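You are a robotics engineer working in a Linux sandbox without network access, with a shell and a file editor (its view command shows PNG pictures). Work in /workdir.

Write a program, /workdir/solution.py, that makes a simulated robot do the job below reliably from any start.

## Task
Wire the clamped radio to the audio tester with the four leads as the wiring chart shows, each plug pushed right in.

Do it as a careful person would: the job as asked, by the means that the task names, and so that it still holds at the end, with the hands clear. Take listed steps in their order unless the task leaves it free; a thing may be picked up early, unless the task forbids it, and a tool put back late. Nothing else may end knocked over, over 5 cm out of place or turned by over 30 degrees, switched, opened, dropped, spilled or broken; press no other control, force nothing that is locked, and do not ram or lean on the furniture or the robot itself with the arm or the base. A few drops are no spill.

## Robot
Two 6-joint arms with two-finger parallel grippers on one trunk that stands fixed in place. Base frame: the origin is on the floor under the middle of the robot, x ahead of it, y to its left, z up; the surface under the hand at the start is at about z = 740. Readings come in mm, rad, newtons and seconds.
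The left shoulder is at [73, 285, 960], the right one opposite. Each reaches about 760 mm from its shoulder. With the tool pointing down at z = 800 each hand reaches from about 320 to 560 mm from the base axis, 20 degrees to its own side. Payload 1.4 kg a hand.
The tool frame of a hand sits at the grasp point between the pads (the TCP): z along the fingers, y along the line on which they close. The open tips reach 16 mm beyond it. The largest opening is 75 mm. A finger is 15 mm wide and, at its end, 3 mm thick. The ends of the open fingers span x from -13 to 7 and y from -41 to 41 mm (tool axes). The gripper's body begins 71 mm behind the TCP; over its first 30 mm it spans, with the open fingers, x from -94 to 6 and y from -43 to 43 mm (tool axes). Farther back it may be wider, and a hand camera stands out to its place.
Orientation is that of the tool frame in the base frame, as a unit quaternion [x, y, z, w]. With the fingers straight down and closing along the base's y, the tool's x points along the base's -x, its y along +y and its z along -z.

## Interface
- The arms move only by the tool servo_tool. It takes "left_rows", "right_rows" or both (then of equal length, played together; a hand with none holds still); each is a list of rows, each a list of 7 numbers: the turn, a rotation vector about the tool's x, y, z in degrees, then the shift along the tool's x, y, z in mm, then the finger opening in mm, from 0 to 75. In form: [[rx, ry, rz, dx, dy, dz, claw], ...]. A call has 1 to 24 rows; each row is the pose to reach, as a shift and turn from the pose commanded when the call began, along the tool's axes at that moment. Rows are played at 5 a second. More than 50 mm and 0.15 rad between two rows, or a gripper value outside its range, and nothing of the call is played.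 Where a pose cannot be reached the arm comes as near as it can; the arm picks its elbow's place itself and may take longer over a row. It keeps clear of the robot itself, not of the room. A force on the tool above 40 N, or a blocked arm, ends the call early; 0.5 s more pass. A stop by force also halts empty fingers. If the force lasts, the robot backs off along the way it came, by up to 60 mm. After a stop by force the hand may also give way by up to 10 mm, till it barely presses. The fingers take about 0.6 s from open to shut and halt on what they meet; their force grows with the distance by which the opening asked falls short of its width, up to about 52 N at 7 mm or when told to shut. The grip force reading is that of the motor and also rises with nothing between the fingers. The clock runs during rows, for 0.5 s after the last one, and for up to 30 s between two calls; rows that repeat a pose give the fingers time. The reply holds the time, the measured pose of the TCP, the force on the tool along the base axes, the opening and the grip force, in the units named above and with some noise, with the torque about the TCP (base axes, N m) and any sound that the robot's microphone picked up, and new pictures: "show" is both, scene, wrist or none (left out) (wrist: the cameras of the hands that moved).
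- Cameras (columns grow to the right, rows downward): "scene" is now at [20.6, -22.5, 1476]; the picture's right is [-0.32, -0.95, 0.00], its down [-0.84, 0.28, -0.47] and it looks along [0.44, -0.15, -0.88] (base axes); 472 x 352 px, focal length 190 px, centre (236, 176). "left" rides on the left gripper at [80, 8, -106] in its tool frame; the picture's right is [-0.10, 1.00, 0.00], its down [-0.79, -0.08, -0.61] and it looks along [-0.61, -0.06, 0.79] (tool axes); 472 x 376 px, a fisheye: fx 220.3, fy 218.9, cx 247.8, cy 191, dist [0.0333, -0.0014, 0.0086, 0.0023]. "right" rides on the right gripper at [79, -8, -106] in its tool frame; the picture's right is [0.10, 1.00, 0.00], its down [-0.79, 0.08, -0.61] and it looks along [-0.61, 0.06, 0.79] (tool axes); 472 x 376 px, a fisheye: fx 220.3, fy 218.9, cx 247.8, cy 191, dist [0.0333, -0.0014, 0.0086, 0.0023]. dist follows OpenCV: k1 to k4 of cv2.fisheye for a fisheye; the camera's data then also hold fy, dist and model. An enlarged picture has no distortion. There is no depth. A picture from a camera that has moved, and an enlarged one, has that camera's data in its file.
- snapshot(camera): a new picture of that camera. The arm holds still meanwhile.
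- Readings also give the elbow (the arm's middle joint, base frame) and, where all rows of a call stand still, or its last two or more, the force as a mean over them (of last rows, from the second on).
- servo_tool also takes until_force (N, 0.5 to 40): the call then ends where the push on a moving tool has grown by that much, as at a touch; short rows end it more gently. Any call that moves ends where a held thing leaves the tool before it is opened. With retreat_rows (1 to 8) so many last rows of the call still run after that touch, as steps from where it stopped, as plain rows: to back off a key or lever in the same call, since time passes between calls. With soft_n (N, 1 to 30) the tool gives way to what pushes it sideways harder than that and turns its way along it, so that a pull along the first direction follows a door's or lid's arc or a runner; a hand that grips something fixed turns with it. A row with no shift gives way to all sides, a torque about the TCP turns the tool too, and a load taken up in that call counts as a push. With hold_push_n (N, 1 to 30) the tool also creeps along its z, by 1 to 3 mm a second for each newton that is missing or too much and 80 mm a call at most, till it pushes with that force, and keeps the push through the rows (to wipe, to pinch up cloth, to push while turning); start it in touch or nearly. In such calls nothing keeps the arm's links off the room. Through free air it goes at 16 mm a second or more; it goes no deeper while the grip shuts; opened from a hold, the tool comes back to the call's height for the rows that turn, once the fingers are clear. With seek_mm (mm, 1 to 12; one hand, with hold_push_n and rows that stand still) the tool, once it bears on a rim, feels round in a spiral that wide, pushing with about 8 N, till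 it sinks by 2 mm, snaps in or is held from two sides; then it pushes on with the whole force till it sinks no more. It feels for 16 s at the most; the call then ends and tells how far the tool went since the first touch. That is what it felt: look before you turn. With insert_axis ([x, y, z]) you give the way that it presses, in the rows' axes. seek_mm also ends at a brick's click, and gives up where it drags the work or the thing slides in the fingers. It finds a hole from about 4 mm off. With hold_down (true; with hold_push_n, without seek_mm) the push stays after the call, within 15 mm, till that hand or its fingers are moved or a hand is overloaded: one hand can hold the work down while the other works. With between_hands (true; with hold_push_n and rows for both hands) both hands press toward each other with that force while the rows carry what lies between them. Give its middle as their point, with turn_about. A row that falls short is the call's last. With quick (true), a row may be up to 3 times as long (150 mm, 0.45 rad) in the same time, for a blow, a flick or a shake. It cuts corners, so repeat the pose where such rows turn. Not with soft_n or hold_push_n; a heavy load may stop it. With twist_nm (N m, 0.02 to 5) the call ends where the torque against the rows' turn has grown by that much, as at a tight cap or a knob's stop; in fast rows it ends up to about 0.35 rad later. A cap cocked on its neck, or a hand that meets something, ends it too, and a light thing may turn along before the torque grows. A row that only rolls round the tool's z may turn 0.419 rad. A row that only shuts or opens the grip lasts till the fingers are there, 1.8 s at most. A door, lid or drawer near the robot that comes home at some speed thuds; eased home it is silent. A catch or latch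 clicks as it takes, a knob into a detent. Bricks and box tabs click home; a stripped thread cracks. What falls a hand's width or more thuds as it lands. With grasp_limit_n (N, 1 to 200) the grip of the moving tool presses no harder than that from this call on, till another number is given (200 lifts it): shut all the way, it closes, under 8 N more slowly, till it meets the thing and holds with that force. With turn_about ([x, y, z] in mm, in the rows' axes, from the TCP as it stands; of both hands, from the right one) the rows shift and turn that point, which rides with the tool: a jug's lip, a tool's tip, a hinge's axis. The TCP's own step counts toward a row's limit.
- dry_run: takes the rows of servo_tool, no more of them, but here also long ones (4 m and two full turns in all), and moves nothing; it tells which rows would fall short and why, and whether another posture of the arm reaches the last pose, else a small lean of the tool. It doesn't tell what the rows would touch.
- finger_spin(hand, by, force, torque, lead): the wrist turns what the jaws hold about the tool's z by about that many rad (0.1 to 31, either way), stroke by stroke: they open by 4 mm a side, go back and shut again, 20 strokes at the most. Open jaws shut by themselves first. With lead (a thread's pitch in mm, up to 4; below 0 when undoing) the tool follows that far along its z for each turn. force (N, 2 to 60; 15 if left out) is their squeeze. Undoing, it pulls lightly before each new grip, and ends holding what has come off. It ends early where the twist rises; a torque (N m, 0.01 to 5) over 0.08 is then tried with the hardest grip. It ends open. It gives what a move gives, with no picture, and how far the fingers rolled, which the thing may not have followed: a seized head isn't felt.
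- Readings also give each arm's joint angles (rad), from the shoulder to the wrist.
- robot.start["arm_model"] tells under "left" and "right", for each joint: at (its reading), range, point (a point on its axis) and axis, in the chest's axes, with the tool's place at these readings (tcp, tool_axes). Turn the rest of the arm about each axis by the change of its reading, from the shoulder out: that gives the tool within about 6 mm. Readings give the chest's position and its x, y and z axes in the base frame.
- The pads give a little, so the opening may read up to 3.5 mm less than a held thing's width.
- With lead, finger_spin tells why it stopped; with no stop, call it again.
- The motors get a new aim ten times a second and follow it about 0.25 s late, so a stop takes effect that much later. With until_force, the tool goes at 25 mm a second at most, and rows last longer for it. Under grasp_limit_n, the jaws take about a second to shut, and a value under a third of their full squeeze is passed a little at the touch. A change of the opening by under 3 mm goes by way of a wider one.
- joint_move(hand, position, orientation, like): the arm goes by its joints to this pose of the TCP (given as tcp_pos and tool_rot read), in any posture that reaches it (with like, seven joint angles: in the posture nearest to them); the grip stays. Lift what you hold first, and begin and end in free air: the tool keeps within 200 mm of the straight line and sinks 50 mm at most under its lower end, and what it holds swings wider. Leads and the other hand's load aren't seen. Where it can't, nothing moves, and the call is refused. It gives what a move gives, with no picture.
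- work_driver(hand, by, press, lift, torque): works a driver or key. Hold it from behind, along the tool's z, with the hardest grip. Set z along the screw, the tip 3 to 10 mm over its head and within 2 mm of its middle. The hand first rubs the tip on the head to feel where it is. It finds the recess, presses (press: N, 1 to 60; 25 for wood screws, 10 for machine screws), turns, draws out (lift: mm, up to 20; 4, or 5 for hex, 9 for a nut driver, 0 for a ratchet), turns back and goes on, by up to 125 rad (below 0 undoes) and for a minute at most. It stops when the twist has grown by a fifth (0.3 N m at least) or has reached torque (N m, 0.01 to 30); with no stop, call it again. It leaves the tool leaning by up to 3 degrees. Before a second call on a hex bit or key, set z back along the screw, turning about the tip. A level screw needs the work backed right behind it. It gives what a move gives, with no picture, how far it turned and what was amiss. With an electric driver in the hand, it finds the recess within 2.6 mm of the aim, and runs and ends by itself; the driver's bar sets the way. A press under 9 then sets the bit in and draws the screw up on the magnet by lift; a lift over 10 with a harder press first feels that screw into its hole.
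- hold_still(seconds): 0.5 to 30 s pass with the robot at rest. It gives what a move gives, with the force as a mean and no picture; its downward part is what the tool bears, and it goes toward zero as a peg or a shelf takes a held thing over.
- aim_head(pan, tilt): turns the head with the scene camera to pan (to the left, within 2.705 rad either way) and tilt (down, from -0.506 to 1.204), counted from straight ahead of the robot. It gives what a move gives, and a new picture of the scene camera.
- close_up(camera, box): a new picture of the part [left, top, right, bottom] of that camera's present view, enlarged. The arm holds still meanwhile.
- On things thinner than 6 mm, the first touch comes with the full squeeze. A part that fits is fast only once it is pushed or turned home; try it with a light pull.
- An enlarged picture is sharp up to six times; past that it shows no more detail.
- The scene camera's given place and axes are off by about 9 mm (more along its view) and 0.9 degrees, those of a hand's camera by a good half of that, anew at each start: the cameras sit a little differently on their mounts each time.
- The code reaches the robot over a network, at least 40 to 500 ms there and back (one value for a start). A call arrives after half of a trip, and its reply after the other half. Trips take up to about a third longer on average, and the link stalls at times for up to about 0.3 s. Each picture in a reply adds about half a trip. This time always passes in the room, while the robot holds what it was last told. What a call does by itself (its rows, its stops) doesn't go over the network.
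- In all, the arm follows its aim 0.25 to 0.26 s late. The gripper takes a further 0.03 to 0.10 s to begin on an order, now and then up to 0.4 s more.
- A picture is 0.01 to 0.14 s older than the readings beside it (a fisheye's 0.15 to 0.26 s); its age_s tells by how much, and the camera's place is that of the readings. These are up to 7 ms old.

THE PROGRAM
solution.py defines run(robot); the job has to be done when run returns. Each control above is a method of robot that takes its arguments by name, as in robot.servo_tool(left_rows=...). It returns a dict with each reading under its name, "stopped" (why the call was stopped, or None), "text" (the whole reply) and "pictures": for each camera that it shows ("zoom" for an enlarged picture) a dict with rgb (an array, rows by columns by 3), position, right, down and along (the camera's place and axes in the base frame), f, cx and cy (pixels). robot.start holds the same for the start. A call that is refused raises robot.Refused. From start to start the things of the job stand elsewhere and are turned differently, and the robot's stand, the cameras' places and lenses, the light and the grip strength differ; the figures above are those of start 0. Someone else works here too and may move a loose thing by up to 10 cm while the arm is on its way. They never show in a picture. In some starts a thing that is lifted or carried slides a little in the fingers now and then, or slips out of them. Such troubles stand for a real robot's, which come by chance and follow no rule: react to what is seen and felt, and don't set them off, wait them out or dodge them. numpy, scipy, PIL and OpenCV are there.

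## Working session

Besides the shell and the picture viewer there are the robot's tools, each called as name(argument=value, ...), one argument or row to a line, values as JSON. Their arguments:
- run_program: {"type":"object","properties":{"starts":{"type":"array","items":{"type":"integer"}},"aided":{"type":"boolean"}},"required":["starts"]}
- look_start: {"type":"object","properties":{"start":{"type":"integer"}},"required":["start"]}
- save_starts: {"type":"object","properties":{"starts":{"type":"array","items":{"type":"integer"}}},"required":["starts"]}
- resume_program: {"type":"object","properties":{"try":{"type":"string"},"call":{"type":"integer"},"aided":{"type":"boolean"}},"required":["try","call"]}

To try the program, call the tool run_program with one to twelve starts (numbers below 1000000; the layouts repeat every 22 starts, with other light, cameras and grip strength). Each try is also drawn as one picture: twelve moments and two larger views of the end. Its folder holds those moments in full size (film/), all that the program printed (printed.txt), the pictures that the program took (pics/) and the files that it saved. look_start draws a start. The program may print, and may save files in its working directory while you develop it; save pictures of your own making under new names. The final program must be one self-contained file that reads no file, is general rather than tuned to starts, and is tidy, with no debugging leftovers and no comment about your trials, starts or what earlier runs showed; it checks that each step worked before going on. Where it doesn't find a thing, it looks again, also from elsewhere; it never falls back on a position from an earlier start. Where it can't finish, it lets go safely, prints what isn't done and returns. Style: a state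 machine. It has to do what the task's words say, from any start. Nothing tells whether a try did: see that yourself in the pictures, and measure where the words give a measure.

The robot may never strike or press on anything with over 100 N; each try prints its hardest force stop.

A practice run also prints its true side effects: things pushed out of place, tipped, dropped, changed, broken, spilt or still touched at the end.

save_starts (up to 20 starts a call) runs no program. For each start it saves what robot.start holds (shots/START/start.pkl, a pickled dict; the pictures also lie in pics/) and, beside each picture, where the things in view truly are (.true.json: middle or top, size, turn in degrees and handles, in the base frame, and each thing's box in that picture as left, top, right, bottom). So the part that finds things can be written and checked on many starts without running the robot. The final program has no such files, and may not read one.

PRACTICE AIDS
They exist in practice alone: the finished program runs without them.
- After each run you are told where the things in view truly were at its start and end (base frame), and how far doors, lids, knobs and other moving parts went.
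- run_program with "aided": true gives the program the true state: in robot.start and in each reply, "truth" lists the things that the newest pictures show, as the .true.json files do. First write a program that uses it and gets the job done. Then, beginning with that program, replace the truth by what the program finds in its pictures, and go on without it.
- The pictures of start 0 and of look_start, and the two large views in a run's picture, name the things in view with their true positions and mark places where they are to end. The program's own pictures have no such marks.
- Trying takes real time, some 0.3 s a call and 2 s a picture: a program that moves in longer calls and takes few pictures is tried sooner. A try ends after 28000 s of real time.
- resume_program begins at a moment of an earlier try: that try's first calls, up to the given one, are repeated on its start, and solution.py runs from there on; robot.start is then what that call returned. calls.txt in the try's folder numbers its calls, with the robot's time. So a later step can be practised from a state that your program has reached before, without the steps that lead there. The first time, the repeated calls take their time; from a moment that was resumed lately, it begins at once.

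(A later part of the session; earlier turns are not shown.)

```bash
cd /workdir && cat dev/parts/70_machine.py
```

```text
# ---------------------------------------------------------------- the state machine

class State(Enum):
    SURVEY = auto()
    LEARN = auto()
    READ_CHART = auto()
    CHOOSE = auto()
    LOOK_AGAIN = auto()
    INSPECT = auto()
    TUG = auto()
    APPROACH = auto()
    GRASP = auto()
    RELAY = auto()
    CARRY = auto()
    LINE_UP = auto()
    ENTER = auto()
    PUSH = auto()
    BACK_OFF = auto()
    RELEASE = auto()
    RECOVER = auto()
    FINISH = auto()
    DONE = auto()


class Wiring:
    """Each state is the method of its name, which gives the next state."""
    HEAD_POSES = ((-0.2, 1.0), (-0.2, 0.75), (-0.4, 0.9), (0.1, 0.9))
    ROUNDS = 70
    SEARCH = ((0, 0), (0, 1.8), (0, -1.8), (0, 0), (1.8, 0), (-1.8, 0), (0, 0), (0, 3.4), (0, -3.4))        # left, up

    def __init__(self, robot):
        self.robot = robot
        self.arms = [Arm(robot, side) for side in ("right", "left")]
        self.work = self.scene = self.planner = self.job = self.end = self.plug = self.grip = self.seen = self.miss = None
        self.scene_offset = np.zeros(3)
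        self.rounds = self.snaps = self.blanks = 0

    def run(self):
        state = State.SURVEY
        while state is not State.DONE:
            try:
                state = getattr(self, state.name.lower())()
            except (Interrupted, self.robot.Refused) as trouble:
                print(f"{state.name}: {trouble}")
                self.rounds += 1
                state = State.DONE if state is State.FINISH else State.FINISH if self.rounds > self.ROUNDS else State.RECOVER

    # ---- helpers

    def scene_zoom(self, points):
        box = self.scene.frame(np.asarray(points) - self.scene_offset)
        return View(self.robot.close_up(camera="scene", box=box)["pictures"]["zoom"], self.scene_offset)

    def park(self, arm):
        if apart(arm.tool, arm.forward(arm.rest)[0])[0] > 30:
            if arm.tool[2, 3] < TRAVEL_Z - 15:
                arm.go(*self.climb(arm))
            arm.swing(*([arm.rest] if self.work is None else self.work.route(arm, arm.rest)))

    def climb(self, arm):
        """Aims that lift the hand to the travelling height, nearer to its shoulder where it must."""
        inward = unit((arm.pivots[0] - arm.aim[:3, 3]) * [1, 1, 0])
        tops = [shifted(arm.aim, inward * step + [0, 0, TRAVEL_Z - arm.aim[2, 3]]) for step in (0, 20, 40, 70)]
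        return [next((T for T in tops if arm.solve(T) is not None), tops[-1])]

    def arrive(self, arm, T, opening):
        """Brings the empty hand to T from above."""
        if arm.tool[2, 3] < TRAVEL_Z - 15:
            arm.go(*self.climb(arm))
        inward = unit((arm.pivots[0] - T[:3, 3]) * [1, 1, 0])
        tops = (arm.solve(shifted(T, inward * step + [0, 0, max(0, TRAVEL_Z - T[2, 3])])) for step in (0, 20, 40, 70))
        top = next((joints for joints in tops if joints is not None), None)
        if top is None:
            raise Interrupted("out of reach")
        arm.swing(*self.work.route(arm, top), opening=opening)
        arm.go(T)

    def lay_down(self, arm, spot):
        """Lowers the held plug onto the mat at `spot` and lets go of it."""
        tool = spot @ inv(self.grip)
        arm.travel(shifted(tool, [0, 0, max(35, arm.aim[2, 3] - tool[2, 3])]))
        arm.go(shifted(tool, [0, 0, 18]))
        arm.touch_down(tool)
        arm.grip(OPEN + 6)
        self.grip = None

    def sight(self, reach=8):
        """Looks at the held plug and the panel. `miss` is where its tip is: depth in the socket, left, up."""
        arm, colour, name = self.job.arm, self.job.colour, self.job.unit
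        panel, plug = self.work.panels[name], arm.tool @ self.grip
        half, foot, top = FACE[name]
        y = SOCKETS[self.work.sockets[name][colour], 1]
        window = corners([0], np.clip([y - 112, y + 112], -half - 6, half + 6), [-32, top + 8])
        body = cuboid(plug, -PLUG_HALF, PLUG_HALF)
        view = arm.look(np.vstack([place(self.seen, window), cuboid(plug, -PLUG_HALF - 6, PLUG_HALF + 6)]))
        pin = cuboid(plug, (15, -4, -4), (15 + PIN_LENGTH[colour], 4, 4))
        seen = panel.track(view, view.cover(*arm.fingers(), body, pin, margin=3), self.seen, reach)
        if seen is None:
            return None
        self.seen = seen
        tip = place(inv(seen @ self.work.in_socket(colour, name)) @ plug, [PLUG_HALF[0] + PIN_LENGTH[colour], 0, 0])
        self.miss = tip - [PLUG_HALF[0], 0, 0]
        return view

    @property
    def aside(self):
        """Where to aim, from the middle of the hole: somewhere else after each miss."""
        return self.SEARCH[self.work.misses[self.end] % len(self.SEARCH)]

    @property
    def snapped(self):
        return self.job.arm.heard["snap"] > self.snaps

    def tool_at(self, depth, aside=(0, 0)):
        """Where the tool must be, by the last sight, for the pin's tip to be at this depth in line with the socket."""
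        socket = self.work.in_socket(self.job.colour, self.job.unit, PIN_LENGTH[self.job.colour] - depth)
        return self.seen @ socket @ pose([0, *aside]) @ inv(self.grip)

    def pushing(self, tool, force):
        return self.job.arm.pressing(tool, (tool @ self.grip)[:3, 3], force * self.seen[:3, 0])

    def measure_grip(self):
        """Finds the plug in the fingers, tipped down to stand out against the mat, and checks that it can be pushed home."""
        arm, colour = self.job.arm, self.job.colour
        spot = pose(self.work.socket(colour, self.job.unit, PIN_LENGTH[colour] + 70)[:3, 3] + [0, 0, CARRY_Z - SOCKET_Z])
        tools = [spot @ pose(rotation=turn([0, share * self.job.hold.lean, 0])) @ inv(self.grip) for share in (0.8, 0.6, 0.4, 0.2)]
        arm.travel(next((T for T in tools if arm.reaches(T)), tools[-1]))
        guess = arm.tool @ self.grip
        view = arm.look(cuboid(guess, -PLUG_HALF - 10, PLUG_HALF + [PIN_LENGTH[colour] + 6, 10, 10]))
        plug = PlugFinder(view, colour).in_hand(arm.tool @ self.grip)
        if plug is None:
            raise Interrupted("the plug is not seen in the fingers")
        self.grip = inv(arm.tool) @ plug
        fingers = place(inv(self.grip), arm.points(arm.gap))
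        if fingers[fingers[:, 2] < 27, 0].max() > PLUG_HALF[0] - 1:
            raise Interrupted("the plug sits too far back in the fingers")

    # ---- states

    def survey(self):
        """Folds the arms away and finds the bench and both rows of sockets."""
        self.scene_offset = np.zeros(3)
        for arm in self.arms:
            arm.opening = OPEN
            self.park(arm)
        for pan, tilt in self.HEAD_POSES:
            self.scene = View(self.robot.aim_head(pan=pan, tilt=tilt)["pictures"]["scene"])
            bench = find_bench(self.scene)
            if bench is None:
                continue
            panels = []
            for guess in find_units(self.scene_zoom(bench.part(0, 520, 0, 1)), bench):
                view = self.scene_zoom(cuboid(guess, (-30, -135, -45), (20, 135, 35)))
                holes = find_holes(view, guess)
                if holes is not None:
                    row = view.on_level(holes, SOCKET_Z)
                    panels.append(level_pose(row.mean(0), np.arctan2(*(row[0] - row[3])[1::-1]) - np.pi / 2))
            if len(panels) == 2:
                self.work = Workplace(bench, {name: Panel(name, T) for name, T in zip(UNITS, panels)})
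                return State.LEARN
        print("The radio and the tester were not found.")
        return State.FINISH

    def calibrate(self, arm):
        """Finds where the hand's camera truly sits, from the fingertips against the mat."""
        for x, y in product((150, 110), (40, 110, -30)):
            if arm.camera_offset is None:
                spot = [self.work.face_x - x, np.sign(arm.pivots[0, 1]) * (y + 60), TRAVEL_Z - 20]
                spot[1] = np.clip(spot[1], self.work.bench.right + 150, self.work.bench.left - 150)
                self.arrive(arm, pose(spot, leaning(0.0)), 55)
                view = arm.look(place(arm.tool, corners([7], [-45, 45], [-15, 35])))
                arm.camera_offset = camera_offset(view, arm.tool, arm.gap)
        if arm.camera_offset is None:
            raise Interrupted("the fingertips are not seen")

    def learn(self):
        """Looks at both panels from close by, and shifts the head's map to where the hand finds them."""
        arm, shifts = self.arms[0], []
        self.calibrate(arm)
        for panel in self.work.panels.values():
            rough = panel.pose
            for back, up in ((70, 72), (80, 90), (100, 95), (60, 105)):
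                tool = panel.pose @ pose([-back, 0, up], leaning(0.7))
                arm.travel(tool, 75)
                view = arm.look(cuboid(panel.pose, (0, -120, -62), (0, 120, 36)))
                seen = panel.learn(view, view.cover(*arm.fingers(), margin=2))
                if seen is not None:
                    away = panel.pose[:3, :3] @ seen[:3, :3].T @ (seen[:3, 3] - arm.tool[:3, 3])
                    panel.pose = pose([*(arm.tool[:3, 3] + away)[:2], SOCKET_Z], panel.pose[:3, :3])
                    shifts.append(panel.pose[:3, 3] - rough[:3, 3])
                    break
            else:
                print(f"The {panel.name}'s sockets were not made out.")
                return State.FINISH
        self.scene_offset = np.mean(shifts, 0)
        self.work.bench = self.work.bench.moved(self.scene_offset)
        for turned in np.linspace(-0.6, -1.1, 6):
            joints = np.r_[turned, arm.FOLDED[1:]]
            if self.work.clearance(arm, arm.forward(joints)[0]) > 52:
                arm.rest = joints
        arm.opening = OPEN
        self.park(arm)
        return State.READ_CHART

    def read_chart(self):
        """Matches the words on the chart to the labels over the sockets."""
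        behind = self.work.panels["radio"].pose
        for low, high in (((200, -480, 20), (340, 200, 300)), ((150, -600, 0), (400, 300, 350)),
                          ((220, -380, 40), (320, 100, 260))):
            view = self.scene_zoom(cuboid(behind, low, high))
            frame = chart_frame(view)
            if frame is None:
                continue
            to_pixels, drop = frame
            rim = to_pixels(corners([-0.85, 1.85], [min(0, drop) - 0.4, max(0, drop) + 0.4], [0])[:, :2])
            words = read_chart(self.scene_zoom(view.origin + 800 * view.ray(rim)))
            sockets = words and {name: match_sockets(words, panel) for name, panel in self.work.panels.items()}
            if sockets and all(sockets.values()):
                self.work.sockets = sockets
                return State.CHOOSE
        print("The wiring chart could not be read.")
        return State.FINISH

    def observe(self):
        bench = self.work.bench
        views = [self.scene_zoom(bench.part(*part)) for part in ((0, 300, 0, 0.52), (0, 300, 0.48, 1))]
        if any(("black", name) not in self.work.seated for name in UNITS) or self.work.failures:
            views.append(self.scene_zoom(bench.part(230, 560, 0, 0.52)))
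        hands = [place(arm.tool, arm.points(arm.gap)) for arm in self.arms]
        return Layout(views, bench, [cuboid(*solid) for solid in self.work.solids()] + hands)

    def choose(self):
        """Looks over the bench with the hands out of the way, and picks the next step."""
        self.end = None
        for arm in self.arms:
            self.park(arm)
        self.rounds += 1
        if self.rounds > self.ROUNDS:
            return State.FINISH
        if len(self.work.seated) == len(ENDS) or any(arm.heard["pop"] for arm in self.arms):
            return State.INSPECT
        self.planner = Planner(self.work, self.observe(), self.arms)
        self.job = self.planner.choose()
        if self.job is None:
            return State.LOOK_AGAIN
        self.end, self.miss = (self.job.colour, self.job.unit), None
        self.calibrate(self.job.arm)
        return State.TUG if isinstance(self.job, Tug) else State.APPROACH

    def look_again(self):
        """With no step found, forgets what was ruled out and turns the head for another view."""
        self.blanks += 1
        if self.blanks > 2 * len(self.HEAD_POSES):
            print("No way was found to the plugs that are left.")
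            return State.FINISH
        self.work.phantoms, self.work.fumbles = [], Counter()
        pan, tilt = self.HEAD_POSES[-self.blanks % len(self.HEAD_POSES)]
        self.scene = View(self.robot.aim_head(pan=pan, tilt=tilt)["pictures"]["scene"])
        return State.CHOOSE

    def presence(self, colour, name):
        """How well the head sees a plug of this colour in its socket, from 0 to 1."""
        T = self.work.socket(colour, name)
        view = self.scene_zoom(cuboid(T, (-110, -70, -10), (40, 70, 10)))
        fill = colour_maps(view.image, view.mat, 0.7)[colour].astype(np.float32)
        body = corners(np.arange(-12, 13, 4), [-4, 0, 4], [4])
        shifts = corners(np.arange(-12, 13, 2), np.arange(-12, 13, 2), [0])
        return pick(fill, view.project(place(T, body + shifts[:, None]))).mean(1).max()

    def inspect(self):
        """At the end, and when a plug was heard coming out: looks which plugs are still in their sockets."""
        for arm in self.arms:
            arm.heard["pop"] = 0
        self.work.seated = {end for end in self.work.seated if self.presence(*end) > 0.5}
        return State.FINISH if len(self.work.seated) == len(ENDS) else State.CHOOSE

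    def find_cable(self, pinch):
        """The pinching pose, moved onto the cable as the hand's camera sees it."""
        tips = place(pinch, [2, 0, 14])
        points = tips + corners(np.arange(-40, 41.0), np.arange(-40, 41.0), [0])
        view = self.job.arm.look(points)
        fill = colour_maps(view.image, view.mat)[self.job.colour] * (view.cover(*self.job.arm.fingers(), margin=6) == 0)
        points = points[pick(fill.astype(np.float32), view.project(points)) > 0.5]
        if len(points) < 60:
            raise Interrupted("the cable is not seen")
        return shifted(pinch, (cable_pose(points, tips)[:3, 3] - tips) * [1, 1, 0])

    def tug(self):
        """Pinches a cable gently and draws its plug to a better place."""
        arm = self.job.arm
        self.arrive(arm, shifted(self.job.tool, [0, 0, HOVER]), PINCH_OPEN)
        pinch = self.find_cable(self.job.tool)
        arm.go(shifted(pinch, [0, 0, 20]))
        arm.touch_down(pinch)
        arm.play([shifted(arm.aim, [0, 0, -4])] * 2, 10)
        arm.grip(PINCHED)
        if arm.squeeze < 0.6 or arm.gap > 9:
            raise Interrupted("no cable is between the fingers")
        raised = shifted(arm.tool, [0, 0, 14])
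        arm.go(raised, shifted(raised, self.job.pull), shifted(raised, self.job.pull - [0, 0, 8]), stride=15)
        arm.go(arm.aim, shifted(arm.aim, [0, 0, 15]), opening=OPEN, stride=5)
        self.work.fumbles[self.end] = 0
        self.work.failures[self.end] += 1
        return State.CHOOSE

    def find_plug(self, guess, radius):
        arm, reach = self.job.arm, [radius + 24, radius + 16, 8]
        finder = PlugFinder(arm.look(cuboid(guess, np.negative(reach), reach)), self.job.colour)
        plug = finder.on_bench(guess, radius)
        return plug if plug is not None and (radius < 20 or finder.has_cable(plug)) else None

    def approach(self):
        """Finds the plug with the hand's camera, and plans anew if it does not lie as the head saw it."""
        job = self.job
        self.arrive(job.arm, shifted(job.tool, [0, 0, HOVER]), OPEN)
        self.work.fumbles[self.end] += 1
        self.plug = self.find_plug(job.plug, 44)
        if self.plug is None:
            self.work.phantoms.append(job)
            raise Interrupted("the plug is not seen from close by")
        moved = norm((self.plug - job.plug)[:2, 3]) > 28
        lying = level_pose([*(self.plug if moved else job.plug)[:2, 3], PLUG_Z], heading(self.plug))
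        if moved or apart(lying, job.plug)[1] > 0.25:
            job = self.planner.job(*self.end, lying, [job.arm])
        if job is None:
            raise Interrupted("the plug cannot be gripped as it lies")
        self.job = job
        return State.GRASP

    def grasp(self):
        """Lowers the fingers around the plug, each step corrected by a picture, and shuts them.

        A finger may meet the mat or a cable early, so the leeway grows with each step that was meant to be the last."""
        arm, hold, plug, lows = self.job.arm, self.job.hold.pose, self.plug, 0
        for step in count():
            off = place(inv(level_pose(plug[:3, 3], heading(plug))), arm.tool[:3, 3]) - hold[:3, 3] + [0, 0, 0.7]
            if (np.abs(off) < np.array([3, 4.5, 3]) + np.clip(lows - 1, 0, 2) * np.array([1.5, 0.75, 2.2])).all():
                break
            if step == 8 or lows == 5:
                raise Interrupted("the fingers do not get down to the plug")
            height = 0 if (np.abs(off) < [9, 5 + step / 3, 30]).all() else 19
            lows += height == 0
            yaw = heading(plug if off[2] > 10 else arm.tool @ inv(hold))
            arm.go(arm.leading(shifted(level_pose(plug[:3, 3], yaw) @ hold, [0, 0, height])), stride=12)
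            found = self.find_plug(plug, 12)
            plug = plug if found is None else found
        held = inv(arm.tool) @ plug
        along, across = unit(held[:3, 0] * [1, 0, 1]), [0, np.sign(held[1, 1]), 0]
        arm.grip(0, grasp_limit_n=10)
        arm.go(shifted(arm.aim, [0, 0, 10]), stride=4, grasp_limit_n=200)
        if abs(arm.gap - 14.1) > 1.2:
            raise Interrupted("the fingers did not shut on the plug alone")
        self.grip = pose(held[:3, 3] * [1, 0, 1], np.column_stack([along, across, np.cross(along, across)]))
        self.seen = self.work.panels[self.job.unit].pose
        self.lift(arm, plug)
        return State.CARRY if self.job.spot is None else State.RELAY

    def lift(self, arm, plug):
        """Draws the plug back from under cables that its pin would hook, and raises it clear of the units."""
        back = shifted(arm.aim, -(8 + PIN_LENGTH[self.job.colour]) * plug[:3, 0])
        if self.work.clearance(arm, back) < 2 or not arm.reaches(back, shifted(back, [0, 0, 70])):
            back = arm.aim
        away = min(0.0, self.work.face_x - 75 - (back @ self.grip)[0, 3])
        arm.go(back, shifted(back, [0.3 * away, 0, 25]), shifted(back, [away, 0, CARRY_Z - PLUG_Z - 10]), stride=20)

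    def relay(self):
        self.lay_down(self.job.arm, self.job.spot)
        self.work.fumbles[self.end] = 0
        return State.CHOOSE

    def carry(self):
        """Brings the plug before its socket, and finds both."""
        arm = self.job.arm
        self.measure_grip()
        self.work.fumbles[self.end], self.snaps = 0, arm.heard["snap"]
        arm.go(self.work.socket(*self.end, PIN_LENGTH[self.job.colour] + 32) @ inv(self.grip))
        for lift in (0, 14, -22):
            if lift:
                arm.go(shifted(arm.aim, [0, 0, lift]))
            if self.sight(24):
                return State.LINE_UP
        raise Interrupted("the panel is not recognised")

    def line_up(self):
        """Nears the socket in steps, each corrected by a picture, till the tip is just before the hole."""
        arm, aside = self.job.arm, self.aside
        for _ in range(6):
            gap, off = -self.miss[0], norm(self.miss[1:] - aside)
            if 2 < gap < 10 and off < 2:
                break
            arm.go(arm.leading(self.tool_at(-15 if gap > 22 else -6, aside)), stride=5)
            if not self.sight() and not self.sight(24):
                raise Interrupted("the panel was lost from view")
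        if norm(self.miss[1:] - aside) > 7 or self.miss[0] < -22:
            raise Interrupted("something holds the plug back")
        return State.ENTER

    def enter(self):
        """Sets the pin into the hole with a light push."""
        arm, depth = self.job.arm, max(4, PIN_LENGTH[self.job.colour] - 16)
        aim = arm.leading(self.tool_at(depth, self.aside))
        arm.play(through(arm.aim, aim, stride=3) + through(aim, self.pushing(aim, 3.5), stride=10))
        self.sight()
        landed = self.miss[0] > depth - 8 and min(norm(self.miss[1:]), norm(self.miss[1:] - self.aside)) < 2.8 + depth / 15
        return State.PUSH if landed or self.snapped else State.BACK_OFF

    def press(self, force, wiggle=0.0):
        """Pushes the plug toward home in one swell of force. Tells whether the force ebbed as gently as it rose."""
        arm, home = self.job.arm, self.tool_at(PIN_LENGTH[self.job.colour])
        rocked = [home @ self.grip @ pose(rotation=turn([0, way * wiggle, 0])) @ inv(self.grip) for way in (1, 0, -1)]
        swell = [self.pushing(home, share * force) for share in (0.25, 0.5, 0.75)]
        peak = [self.pushing(T, force) for T in rocked for _ in range(2 if wiggle else 1)]
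        try:
            arm.play(through(arm.aim, *swell, peak[0], stride=30) + through(*peak, swell[1], home, stride=48))
        except Interrupted as stop:
            if "blocked" not in str(stop):
                raise
            return False
        return True

    def push(self):
        """Pushes harder and with a wiggle each time till the plug snaps in, and checks that it stays right in."""
        length = PIN_LENGTH[self.job.colour]
        for force, wiggle in ((19, 0.0), (24, 0.06), (27, 0.1)):
            gentle = self.press(force, wiggle)
            seen = self.sight()
            if self.snapped or seen and (self.miss[0] < 3 or norm(self.miss[1:]) > 3.5):
                break
        for force in (19, 21):
            if self.snapped and not (gentle and self.miss[0] > length - 2):
                gentle = self.press(force)
                seen = self.sight()
        if not self.snapped or seen and self.miss[0] < length - 4.5:
            return State.BACK_OFF
        self.work.seated.add(self.end)
        return State.RELEASE

    def withdraw(self):
        """Draws the pin straight out of the socket, or away from the panel."""
        arm = self.job.arm
        back = -(max(self.miss[0], 0) + 18) * self.seen[:3, 0]
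        arm.go(arm.tool, shifted(arm.tool, back), stride=12)
        self.miss = None

    def back_off(self):
        """After a miss, begins anew; after every third one, with a new grip."""
        self.withdraw()
        self.work.misses[self.end] += 1
        if self.work.misses[self.end] % 3 == 0:
            raise Interrupted("the plug does not go in")
        return State.CARRY

    def release(self):
        arm = self.job.arm
        arm.play(straight(arm.aim, arm.tool))
        self.grip = None
        arm.grip(OPEN)
        arm.go(arm.aim @ pose([0, 0, -35]), stride=12)
        return State.CHOOSE

    def recover(self):
        """Lays down what is still held, and counts the failure against its end."""
        if self.work is None or not self.work.sockets:
            self.rounds += 8
            return State.SURVEY
        if self.end is None:
            return State.CHOOSE
        arm = self.job.arm
        self.work.failures[self.end] += 1
        self.work.setbacks.append(self.job)
        try:
            if self.grip is not None and arm.gap > 10:
                if self.miss is not None and self.miss[0] > -8:
                    self.withdraw()
                plug = arm.tool @ self.grip
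                self.lay_down(arm, level_pose([min(plug[0, 3], self.work.face_x - 90), plug[1, 3], PLUG_Z], heading(plug)))
        finally:
            self.grip = None
        arm.grip(OPEN, grasp_limit_n=200)
        return State.CHOOSE

    def finish(self):
        """Takes the hands away and tells what is not done."""
        for colour, name in ENDS:
            if self.work is None or (colour, name) not in self.work.seated:
                print(f"Not done: the {colour} lead is not in the {name}.")
        for arm in self.arms:
            if arm.opening < OPEN:
                arm.grip(OPEN)
            self.park(arm)
        return State.DONE


def run(robot):
    Wiring(robot).run()
```

```bash
cd /workdir && cat dev/parts/60_plan.py
```

```text
# ---------------------------------------------------------------- what to do next

@dataclass
class Step:
    """Work on one end of a lead: the end that belongs in `unit`."""
    cost: float
    colour: str
    unit: str
    arm: Arm


@dataclass
class Job(Step):
    """Take the plug that lies at `plug` to its socket, or else lay it down at the handier `spot`."""
    plug: np.ndarray
    hold: Hold
    spot: np.ndarray = None

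    @property
    def tool(self):
        return self.plug @ self.hold.pose


@dataclass
class Tug(Step):
    """Pinch the cable with the hand at `tool` and shift it by `pull`, to bring its plug within reach."""
    tool: np.ndarray
    pull: np.ndarray


class Workplace:
    """The bench, the units and the plugs that sit in them."""

    def __init__(self, bench, panels):
        self.bench, self.panels = bench, panels
        self.sockets = {}
        self.seated = set()
        self.failures = Counter()           # by end, a pair of colour and unit
        self.misses = Counter()             # pushes beside the hole, by end
        self.fumbles = Counter()            # failed grasps in a row, by end
        self.setbacks = []                  # the steps that failed
        self.phantoms = []                  # the jobs whose plug was seen from the head but not from close by

    @property
    def face_x(self):
        return min(panel.pose[0, 3] for panel in self.panels.values())

    def in_socket(self, colour, name, short=0.0):
        """A plug's pose in its panel's frame when it is `short` of being right in."""
        return pose(SOCKETS[self.sockets[name][colour]] - [PLUG_HALF[0] + short, 0, 0])

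    def socket(self, colour, name, short=0.0):
        return self.panels[name].pose @ self.in_socket(colour, name, short)

    def solids(self):
        """What stands on the bench, as boxes (pose, low corner, high corner); the last one holds the chart."""
        return ([(panel.pose, *HOUSING[name]) for name, panel in self.panels.items()]
                + [(self.socket(*end), (-28, -8, -8), (15, 8, 8)) for end in sorted(self.seated)]
                + [(self.panels["radio"].pose, (180, -520, -46), (420, 95, 320))])

    def gaps(self, points):
        """How far points keep from the solids, the wall, the tool cabinet and the robot's stand."""
        gaps = [box_gap(place(inv(T), points), low, high) for T, low, high in self.solids()]
        return np.min([*gaps, points[:, 1] - self.bench.right + 30,
                       box_gap(points, (self.bench.front + 210, self.bench.left + 35, 0), (2000, 2000, 980)),
                       box_gap(points, (-500, -500, 0), (170, 500, 895))], 0)

    def clearance(self, arm, tool, opening=OPEN):
        """How far the hand keeps from all these, even if it is tilted by some degrees more than it reads."""
        points = arm.points(opening)
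        return (self.gaps(place(tool, points)) - 0.08 * norm(points, axis=1)).min()

    def awkwardness(self, arm, tool):
        """The cost of gripping at a pose where the arm sways or sags, or where it has failed before."""
        failed = [apart(tool, step.tool) for step in self.setbacks if step.arm is arm]
        return (3 * arm.unsteadiness(tool) + ramp(norm((tool[:3, 3] - arm.pivots[0])[:2]), 500, 600)
                + sum(0.7 + (angle < 0.15) for distance, angle in failed if distance < 30))

    def route(self, arm, goal):
        """Postures that lead to `goal`, by way of a folded arm where the hand would else come near something."""
        folded = [np.r_[joints[0], arm.FOLDED[1:]] for joints in (arm.joints, goal)]
        routes = ([goal], [np.r_[goal[0], arm.joints[1:]], goal], [np.r_[arm.joints[0], goal[1:]], goal], [*folded, goal])
        return min(routes, key=lambda route: len(route) / 25
                   + sum(ramp(self.clearance(arm, T), 70, -30) ** 2 for T in arm.arc(route, 12)))

    def anchor(self, colour):
        """Where the cable leaves the lead's seated plug, or None."""
        return next((self.socket(*end, 25)[:3, 3] for end in self.seated if end[0] == colour), None)


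class Planner:
    """Chooses the next step from one layout."""
    HOLDS = sorted((Hold(*np.radians([lean, roll]), backward) for roll in range(-21, 22, 7) for lean, backward in
                    [*product((0, 10), (False, True)), *product(range(20, 46, 5), [False])]), key=lambda hold: hold.cost)

    def __init__(self, work, layout, arms):
        self.work, self.layout, self.arms = work, layout, arms
        self.loose = {colour: self.likely(colour) for colour in COLOURS}

    def likely(self, colour):
        """The poses of a lead's loose plugs, as far as they are seen."""
        found = [(score - 0.15 * sum(job.colour == colour and apart(T, job.plug)[0] < 12 for job in self.work.phantoms), T)
                 for score, T in self.layout.plugs(colour)]
        found = [T for score, T in sorted(found, key=lambda item: -item[0]) if score > self.layout.LIKELY]
        return found[:sum((colour, name) not in self.work.seated for name in UNITS)]

    def open_ends(self):
        """For each end that is not in its socket: its colour, its unit and where its plug lies, or None."""
        middle = np.mean([panel.pose[1, 3] for panel in self.work.panels.values()])
        for colour in COLOURS:
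            names = [name for name in UNITS if (colour, name) not in self.work.seated]
            plugs = sorted(self.loose[colour], key=lambda T: -T[1, 3])
            if len(plugs) == 1 and plugs[0][1, 3] < middle:
                names.reverse()
            pairing = product if colour == "black" else zip             # the long lead reaches either way round
            yield from ((colour, name, plug) for name, plug in pairing(names, (plugs + [None, None])[:len(names)]))

    def choose(self):
        """The cheapest step that brings an open end nearer to its socket, or None."""
        best = None
        for urgency, colour, name, plug in sorted(((self.urgency(*end), *end) for end in self.open_ends()), key=lambda e: e[0]):
            if best is not None and best.cost <= urgency:
                break
            step = self.tug(colour, name, plug) if self.remote(plug) else None
            if step is None and plug is not None and self.work.fumbles[colour, name] < 2:
                step = self.job(colour, name, plug, self.arms)
            if step is None and not self.remote(plug):
                step = self.tug(colour, name, plug)
            if step is not None:
                step.cost += urgency
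                best = step if best is None or step.cost < best.cost else best
        return best

    def remote(self, plug):
        """Whether a plug is out of sight or lies far back, so that it had better be drawn forward by its cable."""
        return plug is None or plug[0, 3] > self.work.face_x + 110

    def urgency(self, colour, name, plug):
        """Least for plugs near the panels and for a lead that is half done; the long black one comes last.

        An end waits while its cable would hang down from the socket onto another lead's plug."""
        cost = 0.8 * self.work.failures[colour, name]
        if colour == "black":
            return cost + 45 - 5 * self.remote(plug) + 6 * (name == "tester")
        below = inv(self.work.socket(colour, name))
        cost += 10 * any(box_gap(place(below, T[:3, 3])[:2], (-115, 0), (15, 0)) < 36
                         for other in COLOURS if other not in (colour, "black") for T in self.loose[other])
        if plug is not None and plug[0, 3] < self.work.face_x:
            ys = [panel.pose[1, 3] for panel in self.work.panels.values()]
            away = box_gap(plug[:2, 3], (self.work.face_x, min(ys) - 80), (np.inf, max(ys) + 80))
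            cost -= 4 * ramp(away, 220, 60) + 8 * ramp(away, 100, 40)
        return cost + 16 - 4 * (self.work.anchor(colour) is not None)

    def usable(self, colour):
        """The holds for a plug; the black one's long pin must stay in the camera's view."""
        return [hold for hold in self.HOLDS if colour != "black" or hold.lean < 0.65]

    def holds(self, arm, plug, among):
        """Those of the holds with which an arm can grip a lying plug, with their costs."""
        for hold in among:
            tool = plug @ hold.pose
            clearance = min(self.work.clearance(arm, tool), 12)
            if clearance > 0 and arm.reaches(tool, shifted(tool, [0, 0, HOVER + 20])):
                yield hold.cost + (12 - clearance) / 6 + self.work.awkwardness(arm, tool), hold

    def pushing_holds(self, arm, colour, name):
        """The holds with which an arm can push a plug into its socket."""
        able = {hold for hold in self.usable(colour) if hold.pushes and not hold.roll and arm.reaches(
            *(self.work.socket(colour, name, short) @ hold.pose for short in (-8, 90)))}
        return [hold for hold in self.HOLDS if hold.upright in able]

    def job(self, colour, name, plug, arms):
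        """The plainest way to take a lying plug to its socket, or else to a handier place; or None."""
        room = self.layout.room(colour)
        covered = 1.5 * ramp(self.layout.at(room, place(plug, corners([-12, -4, 4, 12], [0], [0]))).min(), 9, 4)
        pushing = {arm: self.pushing_holds(arm, colour, name) for arm in self.arms}
        options = []
        for arm in arms:
            stretch = ramp(norm((self.work.socket(colour, name)[:3, 3] - arm.pivots[0])[:2]), 450, 620)
            options += [(cost + stretch, True, arm, hold) for cost, hold in islice(self.holds(arm, plug, pushing[arm]), 8)]
        if min((option[0] for option in options), default=np.inf) > 3:
            options += [(cost + 2.5, False, arm, hold) for arm in arms for cost, hold in islice(self.holds(arm, plug, self.usable(colour)), 10)]
        tried = set()
        for cost, direct, arm, hold in sorted(options, key=lambda option: option[0]):
            if (direct, arm, hold.upright) not in tried:
                tried.add((direct, arm, hold.upright))
                spot = None if direct else self.relay_spot(colour, name, plug, arm, hold.upright, pushing)
                if direct or spot is not None:
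                    return Job(0.5 * cost + covered, colour, name, arm, plug, hold, spot)
        return None

    def unhandiness(self, T, room):
        """How badly a plug would lie at T for picking it up."""
        return (2 * ramp(self.layout.at(room, place(T, corners([-20, 0, 20], [0], [0]))).min(), 40, 8)
                + 3 * ramp(self.work.gaps(T[None, :3, 3])[0], 75, 20) + 4 * ramp(T[0, 3], 420, 720)
                + 3 * ramp(self.work.bench.inside(T[:3, 3]), 85, 10) + 3 * ramp(abs(heading(T)), 1.6, 2.3))

    def relay_spot(self, colour, name, plug, giver, hold, pushing):
        """A free place on the mat where an arm can lay a plug down for one of the pushing holds, or None."""
        bench, room, socket = self.work.bench, self.layout.room(None), self.work.socket(colour, name)[:3, 3]
        takers, anchor = [arm for arm in self.arms if pushing[arm]], self.work.anchor(colour)
        points = corners(np.arange(bench.front + 55, self.work.face_x - 50, 22), np.arange(bench.right + 60, bench.left - 60, 25), [PLUG_Z])
        if anchor is not None:
            points = points[norm(points - anchor, axis=1) < max(norm(plug[:3, 3] - anchor), norm(socket - anchor) + 20)]
        spots = [level_pose(point, yaw) for point in points for yaw in (0, 0.6, -0.6, 1.3, -1.3)
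                 if norm((point - giver.pivots[0])[:2]) < 600 and any(norm((point - arm.pivots[0])[:2]) < 590 for arm in takers)]
        costs = [self.unhandiness(T, room) + 0.3 * abs(heading(T)) + norm(T[:3, 3] - socket) / 400 for T in spots]
        best, least = None, np.inf
        for k in np.argsort(costs)[:300]:
            tool = spots[k] @ hold.pose
            if costs[k] < least and self.work.clearance(giver, tool) > 8 and giver.reaches(tool):
                for arm in takers:
                    beyond = shifted(spots[k], 25 * unit((tool[:3, 3] - arm.pivots[0]) * [1, 1, 0]))
                    for cost, _ in islice(self.holds(arm, beyond, pushing[arm][:12]), 1):
                        best, least = (spots[k], costs[k] + cost) if costs[k] + cost < least else (best, least)
        return best

    def tug(self, colour, name, plug):
        """A pull at the cable of a plug that cannot be gripped where it lies, or that is out of sight; or None."""
        anchor, end = self.work.anchor(colour), None if plug is None else place(plug, [-10, 0, 0])
        others = [anchor] if anchor is not None else [T[:3, 3] for T in self.loose[colour] if T is not plug]
        if plug is None and others:
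            points, along = self.layout.strand(colour, others[0])
            end = points[(points[:, 0] + along / 2).argmax()] if len(points) else None
        points, along = self.layout.strand(colour, end)
        if not len(points):
            return None
        end = points[along.argmin()] if end is None else end
        room, crowd = self.layout.room(colour), (norm(points[:, None] - points, axis=2) < 24).sum(1)
        costs = np.abs(along - 75) / 150 + 8 * ramp(self.layout.at(room, points), 36, 8) ** 2
        free = (along > 40) & (along < 400) & (crowd < 1.35 * np.median(crowd))
        tethers = np.full(len(points), np.inf)
        if anchor is not None:
            free &= norm(points - anchor, axis=1) > 85
            tethers = np.maximum(norm(points - anchor, axis=1), 0.8 * (along.max() - along))
        options = []
        while free.any() and len(options) < 8:
            k = np.where(free, costs, np.inf).argmin()
            free &= norm(points - points[k], axis=1) > 30
            for arm in self.arms:
                for cost, pinch in sorted(self.pinches(arm, cable_pose(points, points[k])), key=lambda option: option[0])[:1]:
                    pulls = self.pulls(pinch, end, along[k], room, others, tethers[k])
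                    options += islice(((costs[k] + cost + rest, arm, pinch, pull) for rest, pull in pulls
                                       if self.can_pull(arm, pinch, pull)), 1)
        return Tug(2.0, colour, name, *min(options, key=lambda option: option[0])[1:]) if options else None

    def pinches(self, arm, cable):
        """The tool's poses in which an arm can pinch a cable, with their costs."""
        outward = (cable[:3, 3] - arm.pivots[0])[:2]
        about = np.pi * (cable[:2, 0] @ outward < 0)
        for askew, lean in product((0, 0.4, -0.4, 0.8, -0.8), (0.0, 0.25)):
            pinch = cable @ pose([0, 0, 8.5], turn([0, 0, about + askew]) @ leaning(lean))
            clearance = min(self.work.clearance(arm, pinch, PINCH_OPEN), 12)
            if (norm(outward) < 620 and clearance > 1 and arm.reaches(pinch, shifted(pinch, [0, 0, 90]))
                    and arm.unsteadiness(pinch) < 0.5):
                yield 1.5 * abs(askew) + lean + (12 - clearance) / 10 + self.work.awkwardness(arm, pinch), pinch

    def pulls(self, pinch, end, trailing, room, others, tether):
        """Shifts of a pinched cable, within `tether` of its other end, with their costs, the least first.

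        The fingers should not cross another lead, and the trailing end should come to lie well and by itself."""
        options = []
        for angle, length in product(np.radians(np.arange(0, 360, 20)), (70, 110, 150, 200)):
            pull = length * np.array([np.cos(angle), np.sin(angle), 0])
            path, tail = np.linspace(0, 1, 11)[:, None] * pull + pinch[:3, 3] * [1, 1, 0], end * [1, 1, 0]
            slack = max(norm(tail - path[0]), 0.9 * trailing)
            for hand in path:
                tail = hand + unit(tail - hand) * min(slack, norm(tail - hand))
            rest = level_pose(tail + [0, 0, PLUG_Z], np.arctan2(*(tail - hand)[1::-1]))
            if (norm((tail - end)[:2]) > 40 and self.work.bench.inside(hand) > 30
                    and all(norm((hand - other)[:2]) < tether for other in others)):
                options.append((self.unhandiness(rest, room) + length / 300 + 4 * ramp(self.layout.at(room, path[2:]).min(), 32, 12)
                                + sum(4 * ramp(norm((tail - other)[:2]), 95, 35) for other in others), pull))
        return sorted(options, key=lambda option: option[0])[:25]

    def can_pull(self, arm, pinch, pull):
        stops = [shifted(pinch, pull * share) for share in (0.25, 0.5, 0.75, 1)]
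        return all(self.work.clearance(arm, T, PINCH_OPEN) > 1 for T in stops) and arm.reaches(*stops[1::2])


def cable_pose(points, near):
    """A level pose on the cable that these points cover, next to `near` and with x along the cable."""
    points = points[norm(points - points[norm(points - near, axis=1).argmin()], axis=1) < 14]
    way = np.linalg.svd(points - points.mean(0), full_matrices=False)[2][0]
    return level_pose([*points.mean(0)[:2], PLUG_Z], np.arctan2(way[1], way[0]))
```

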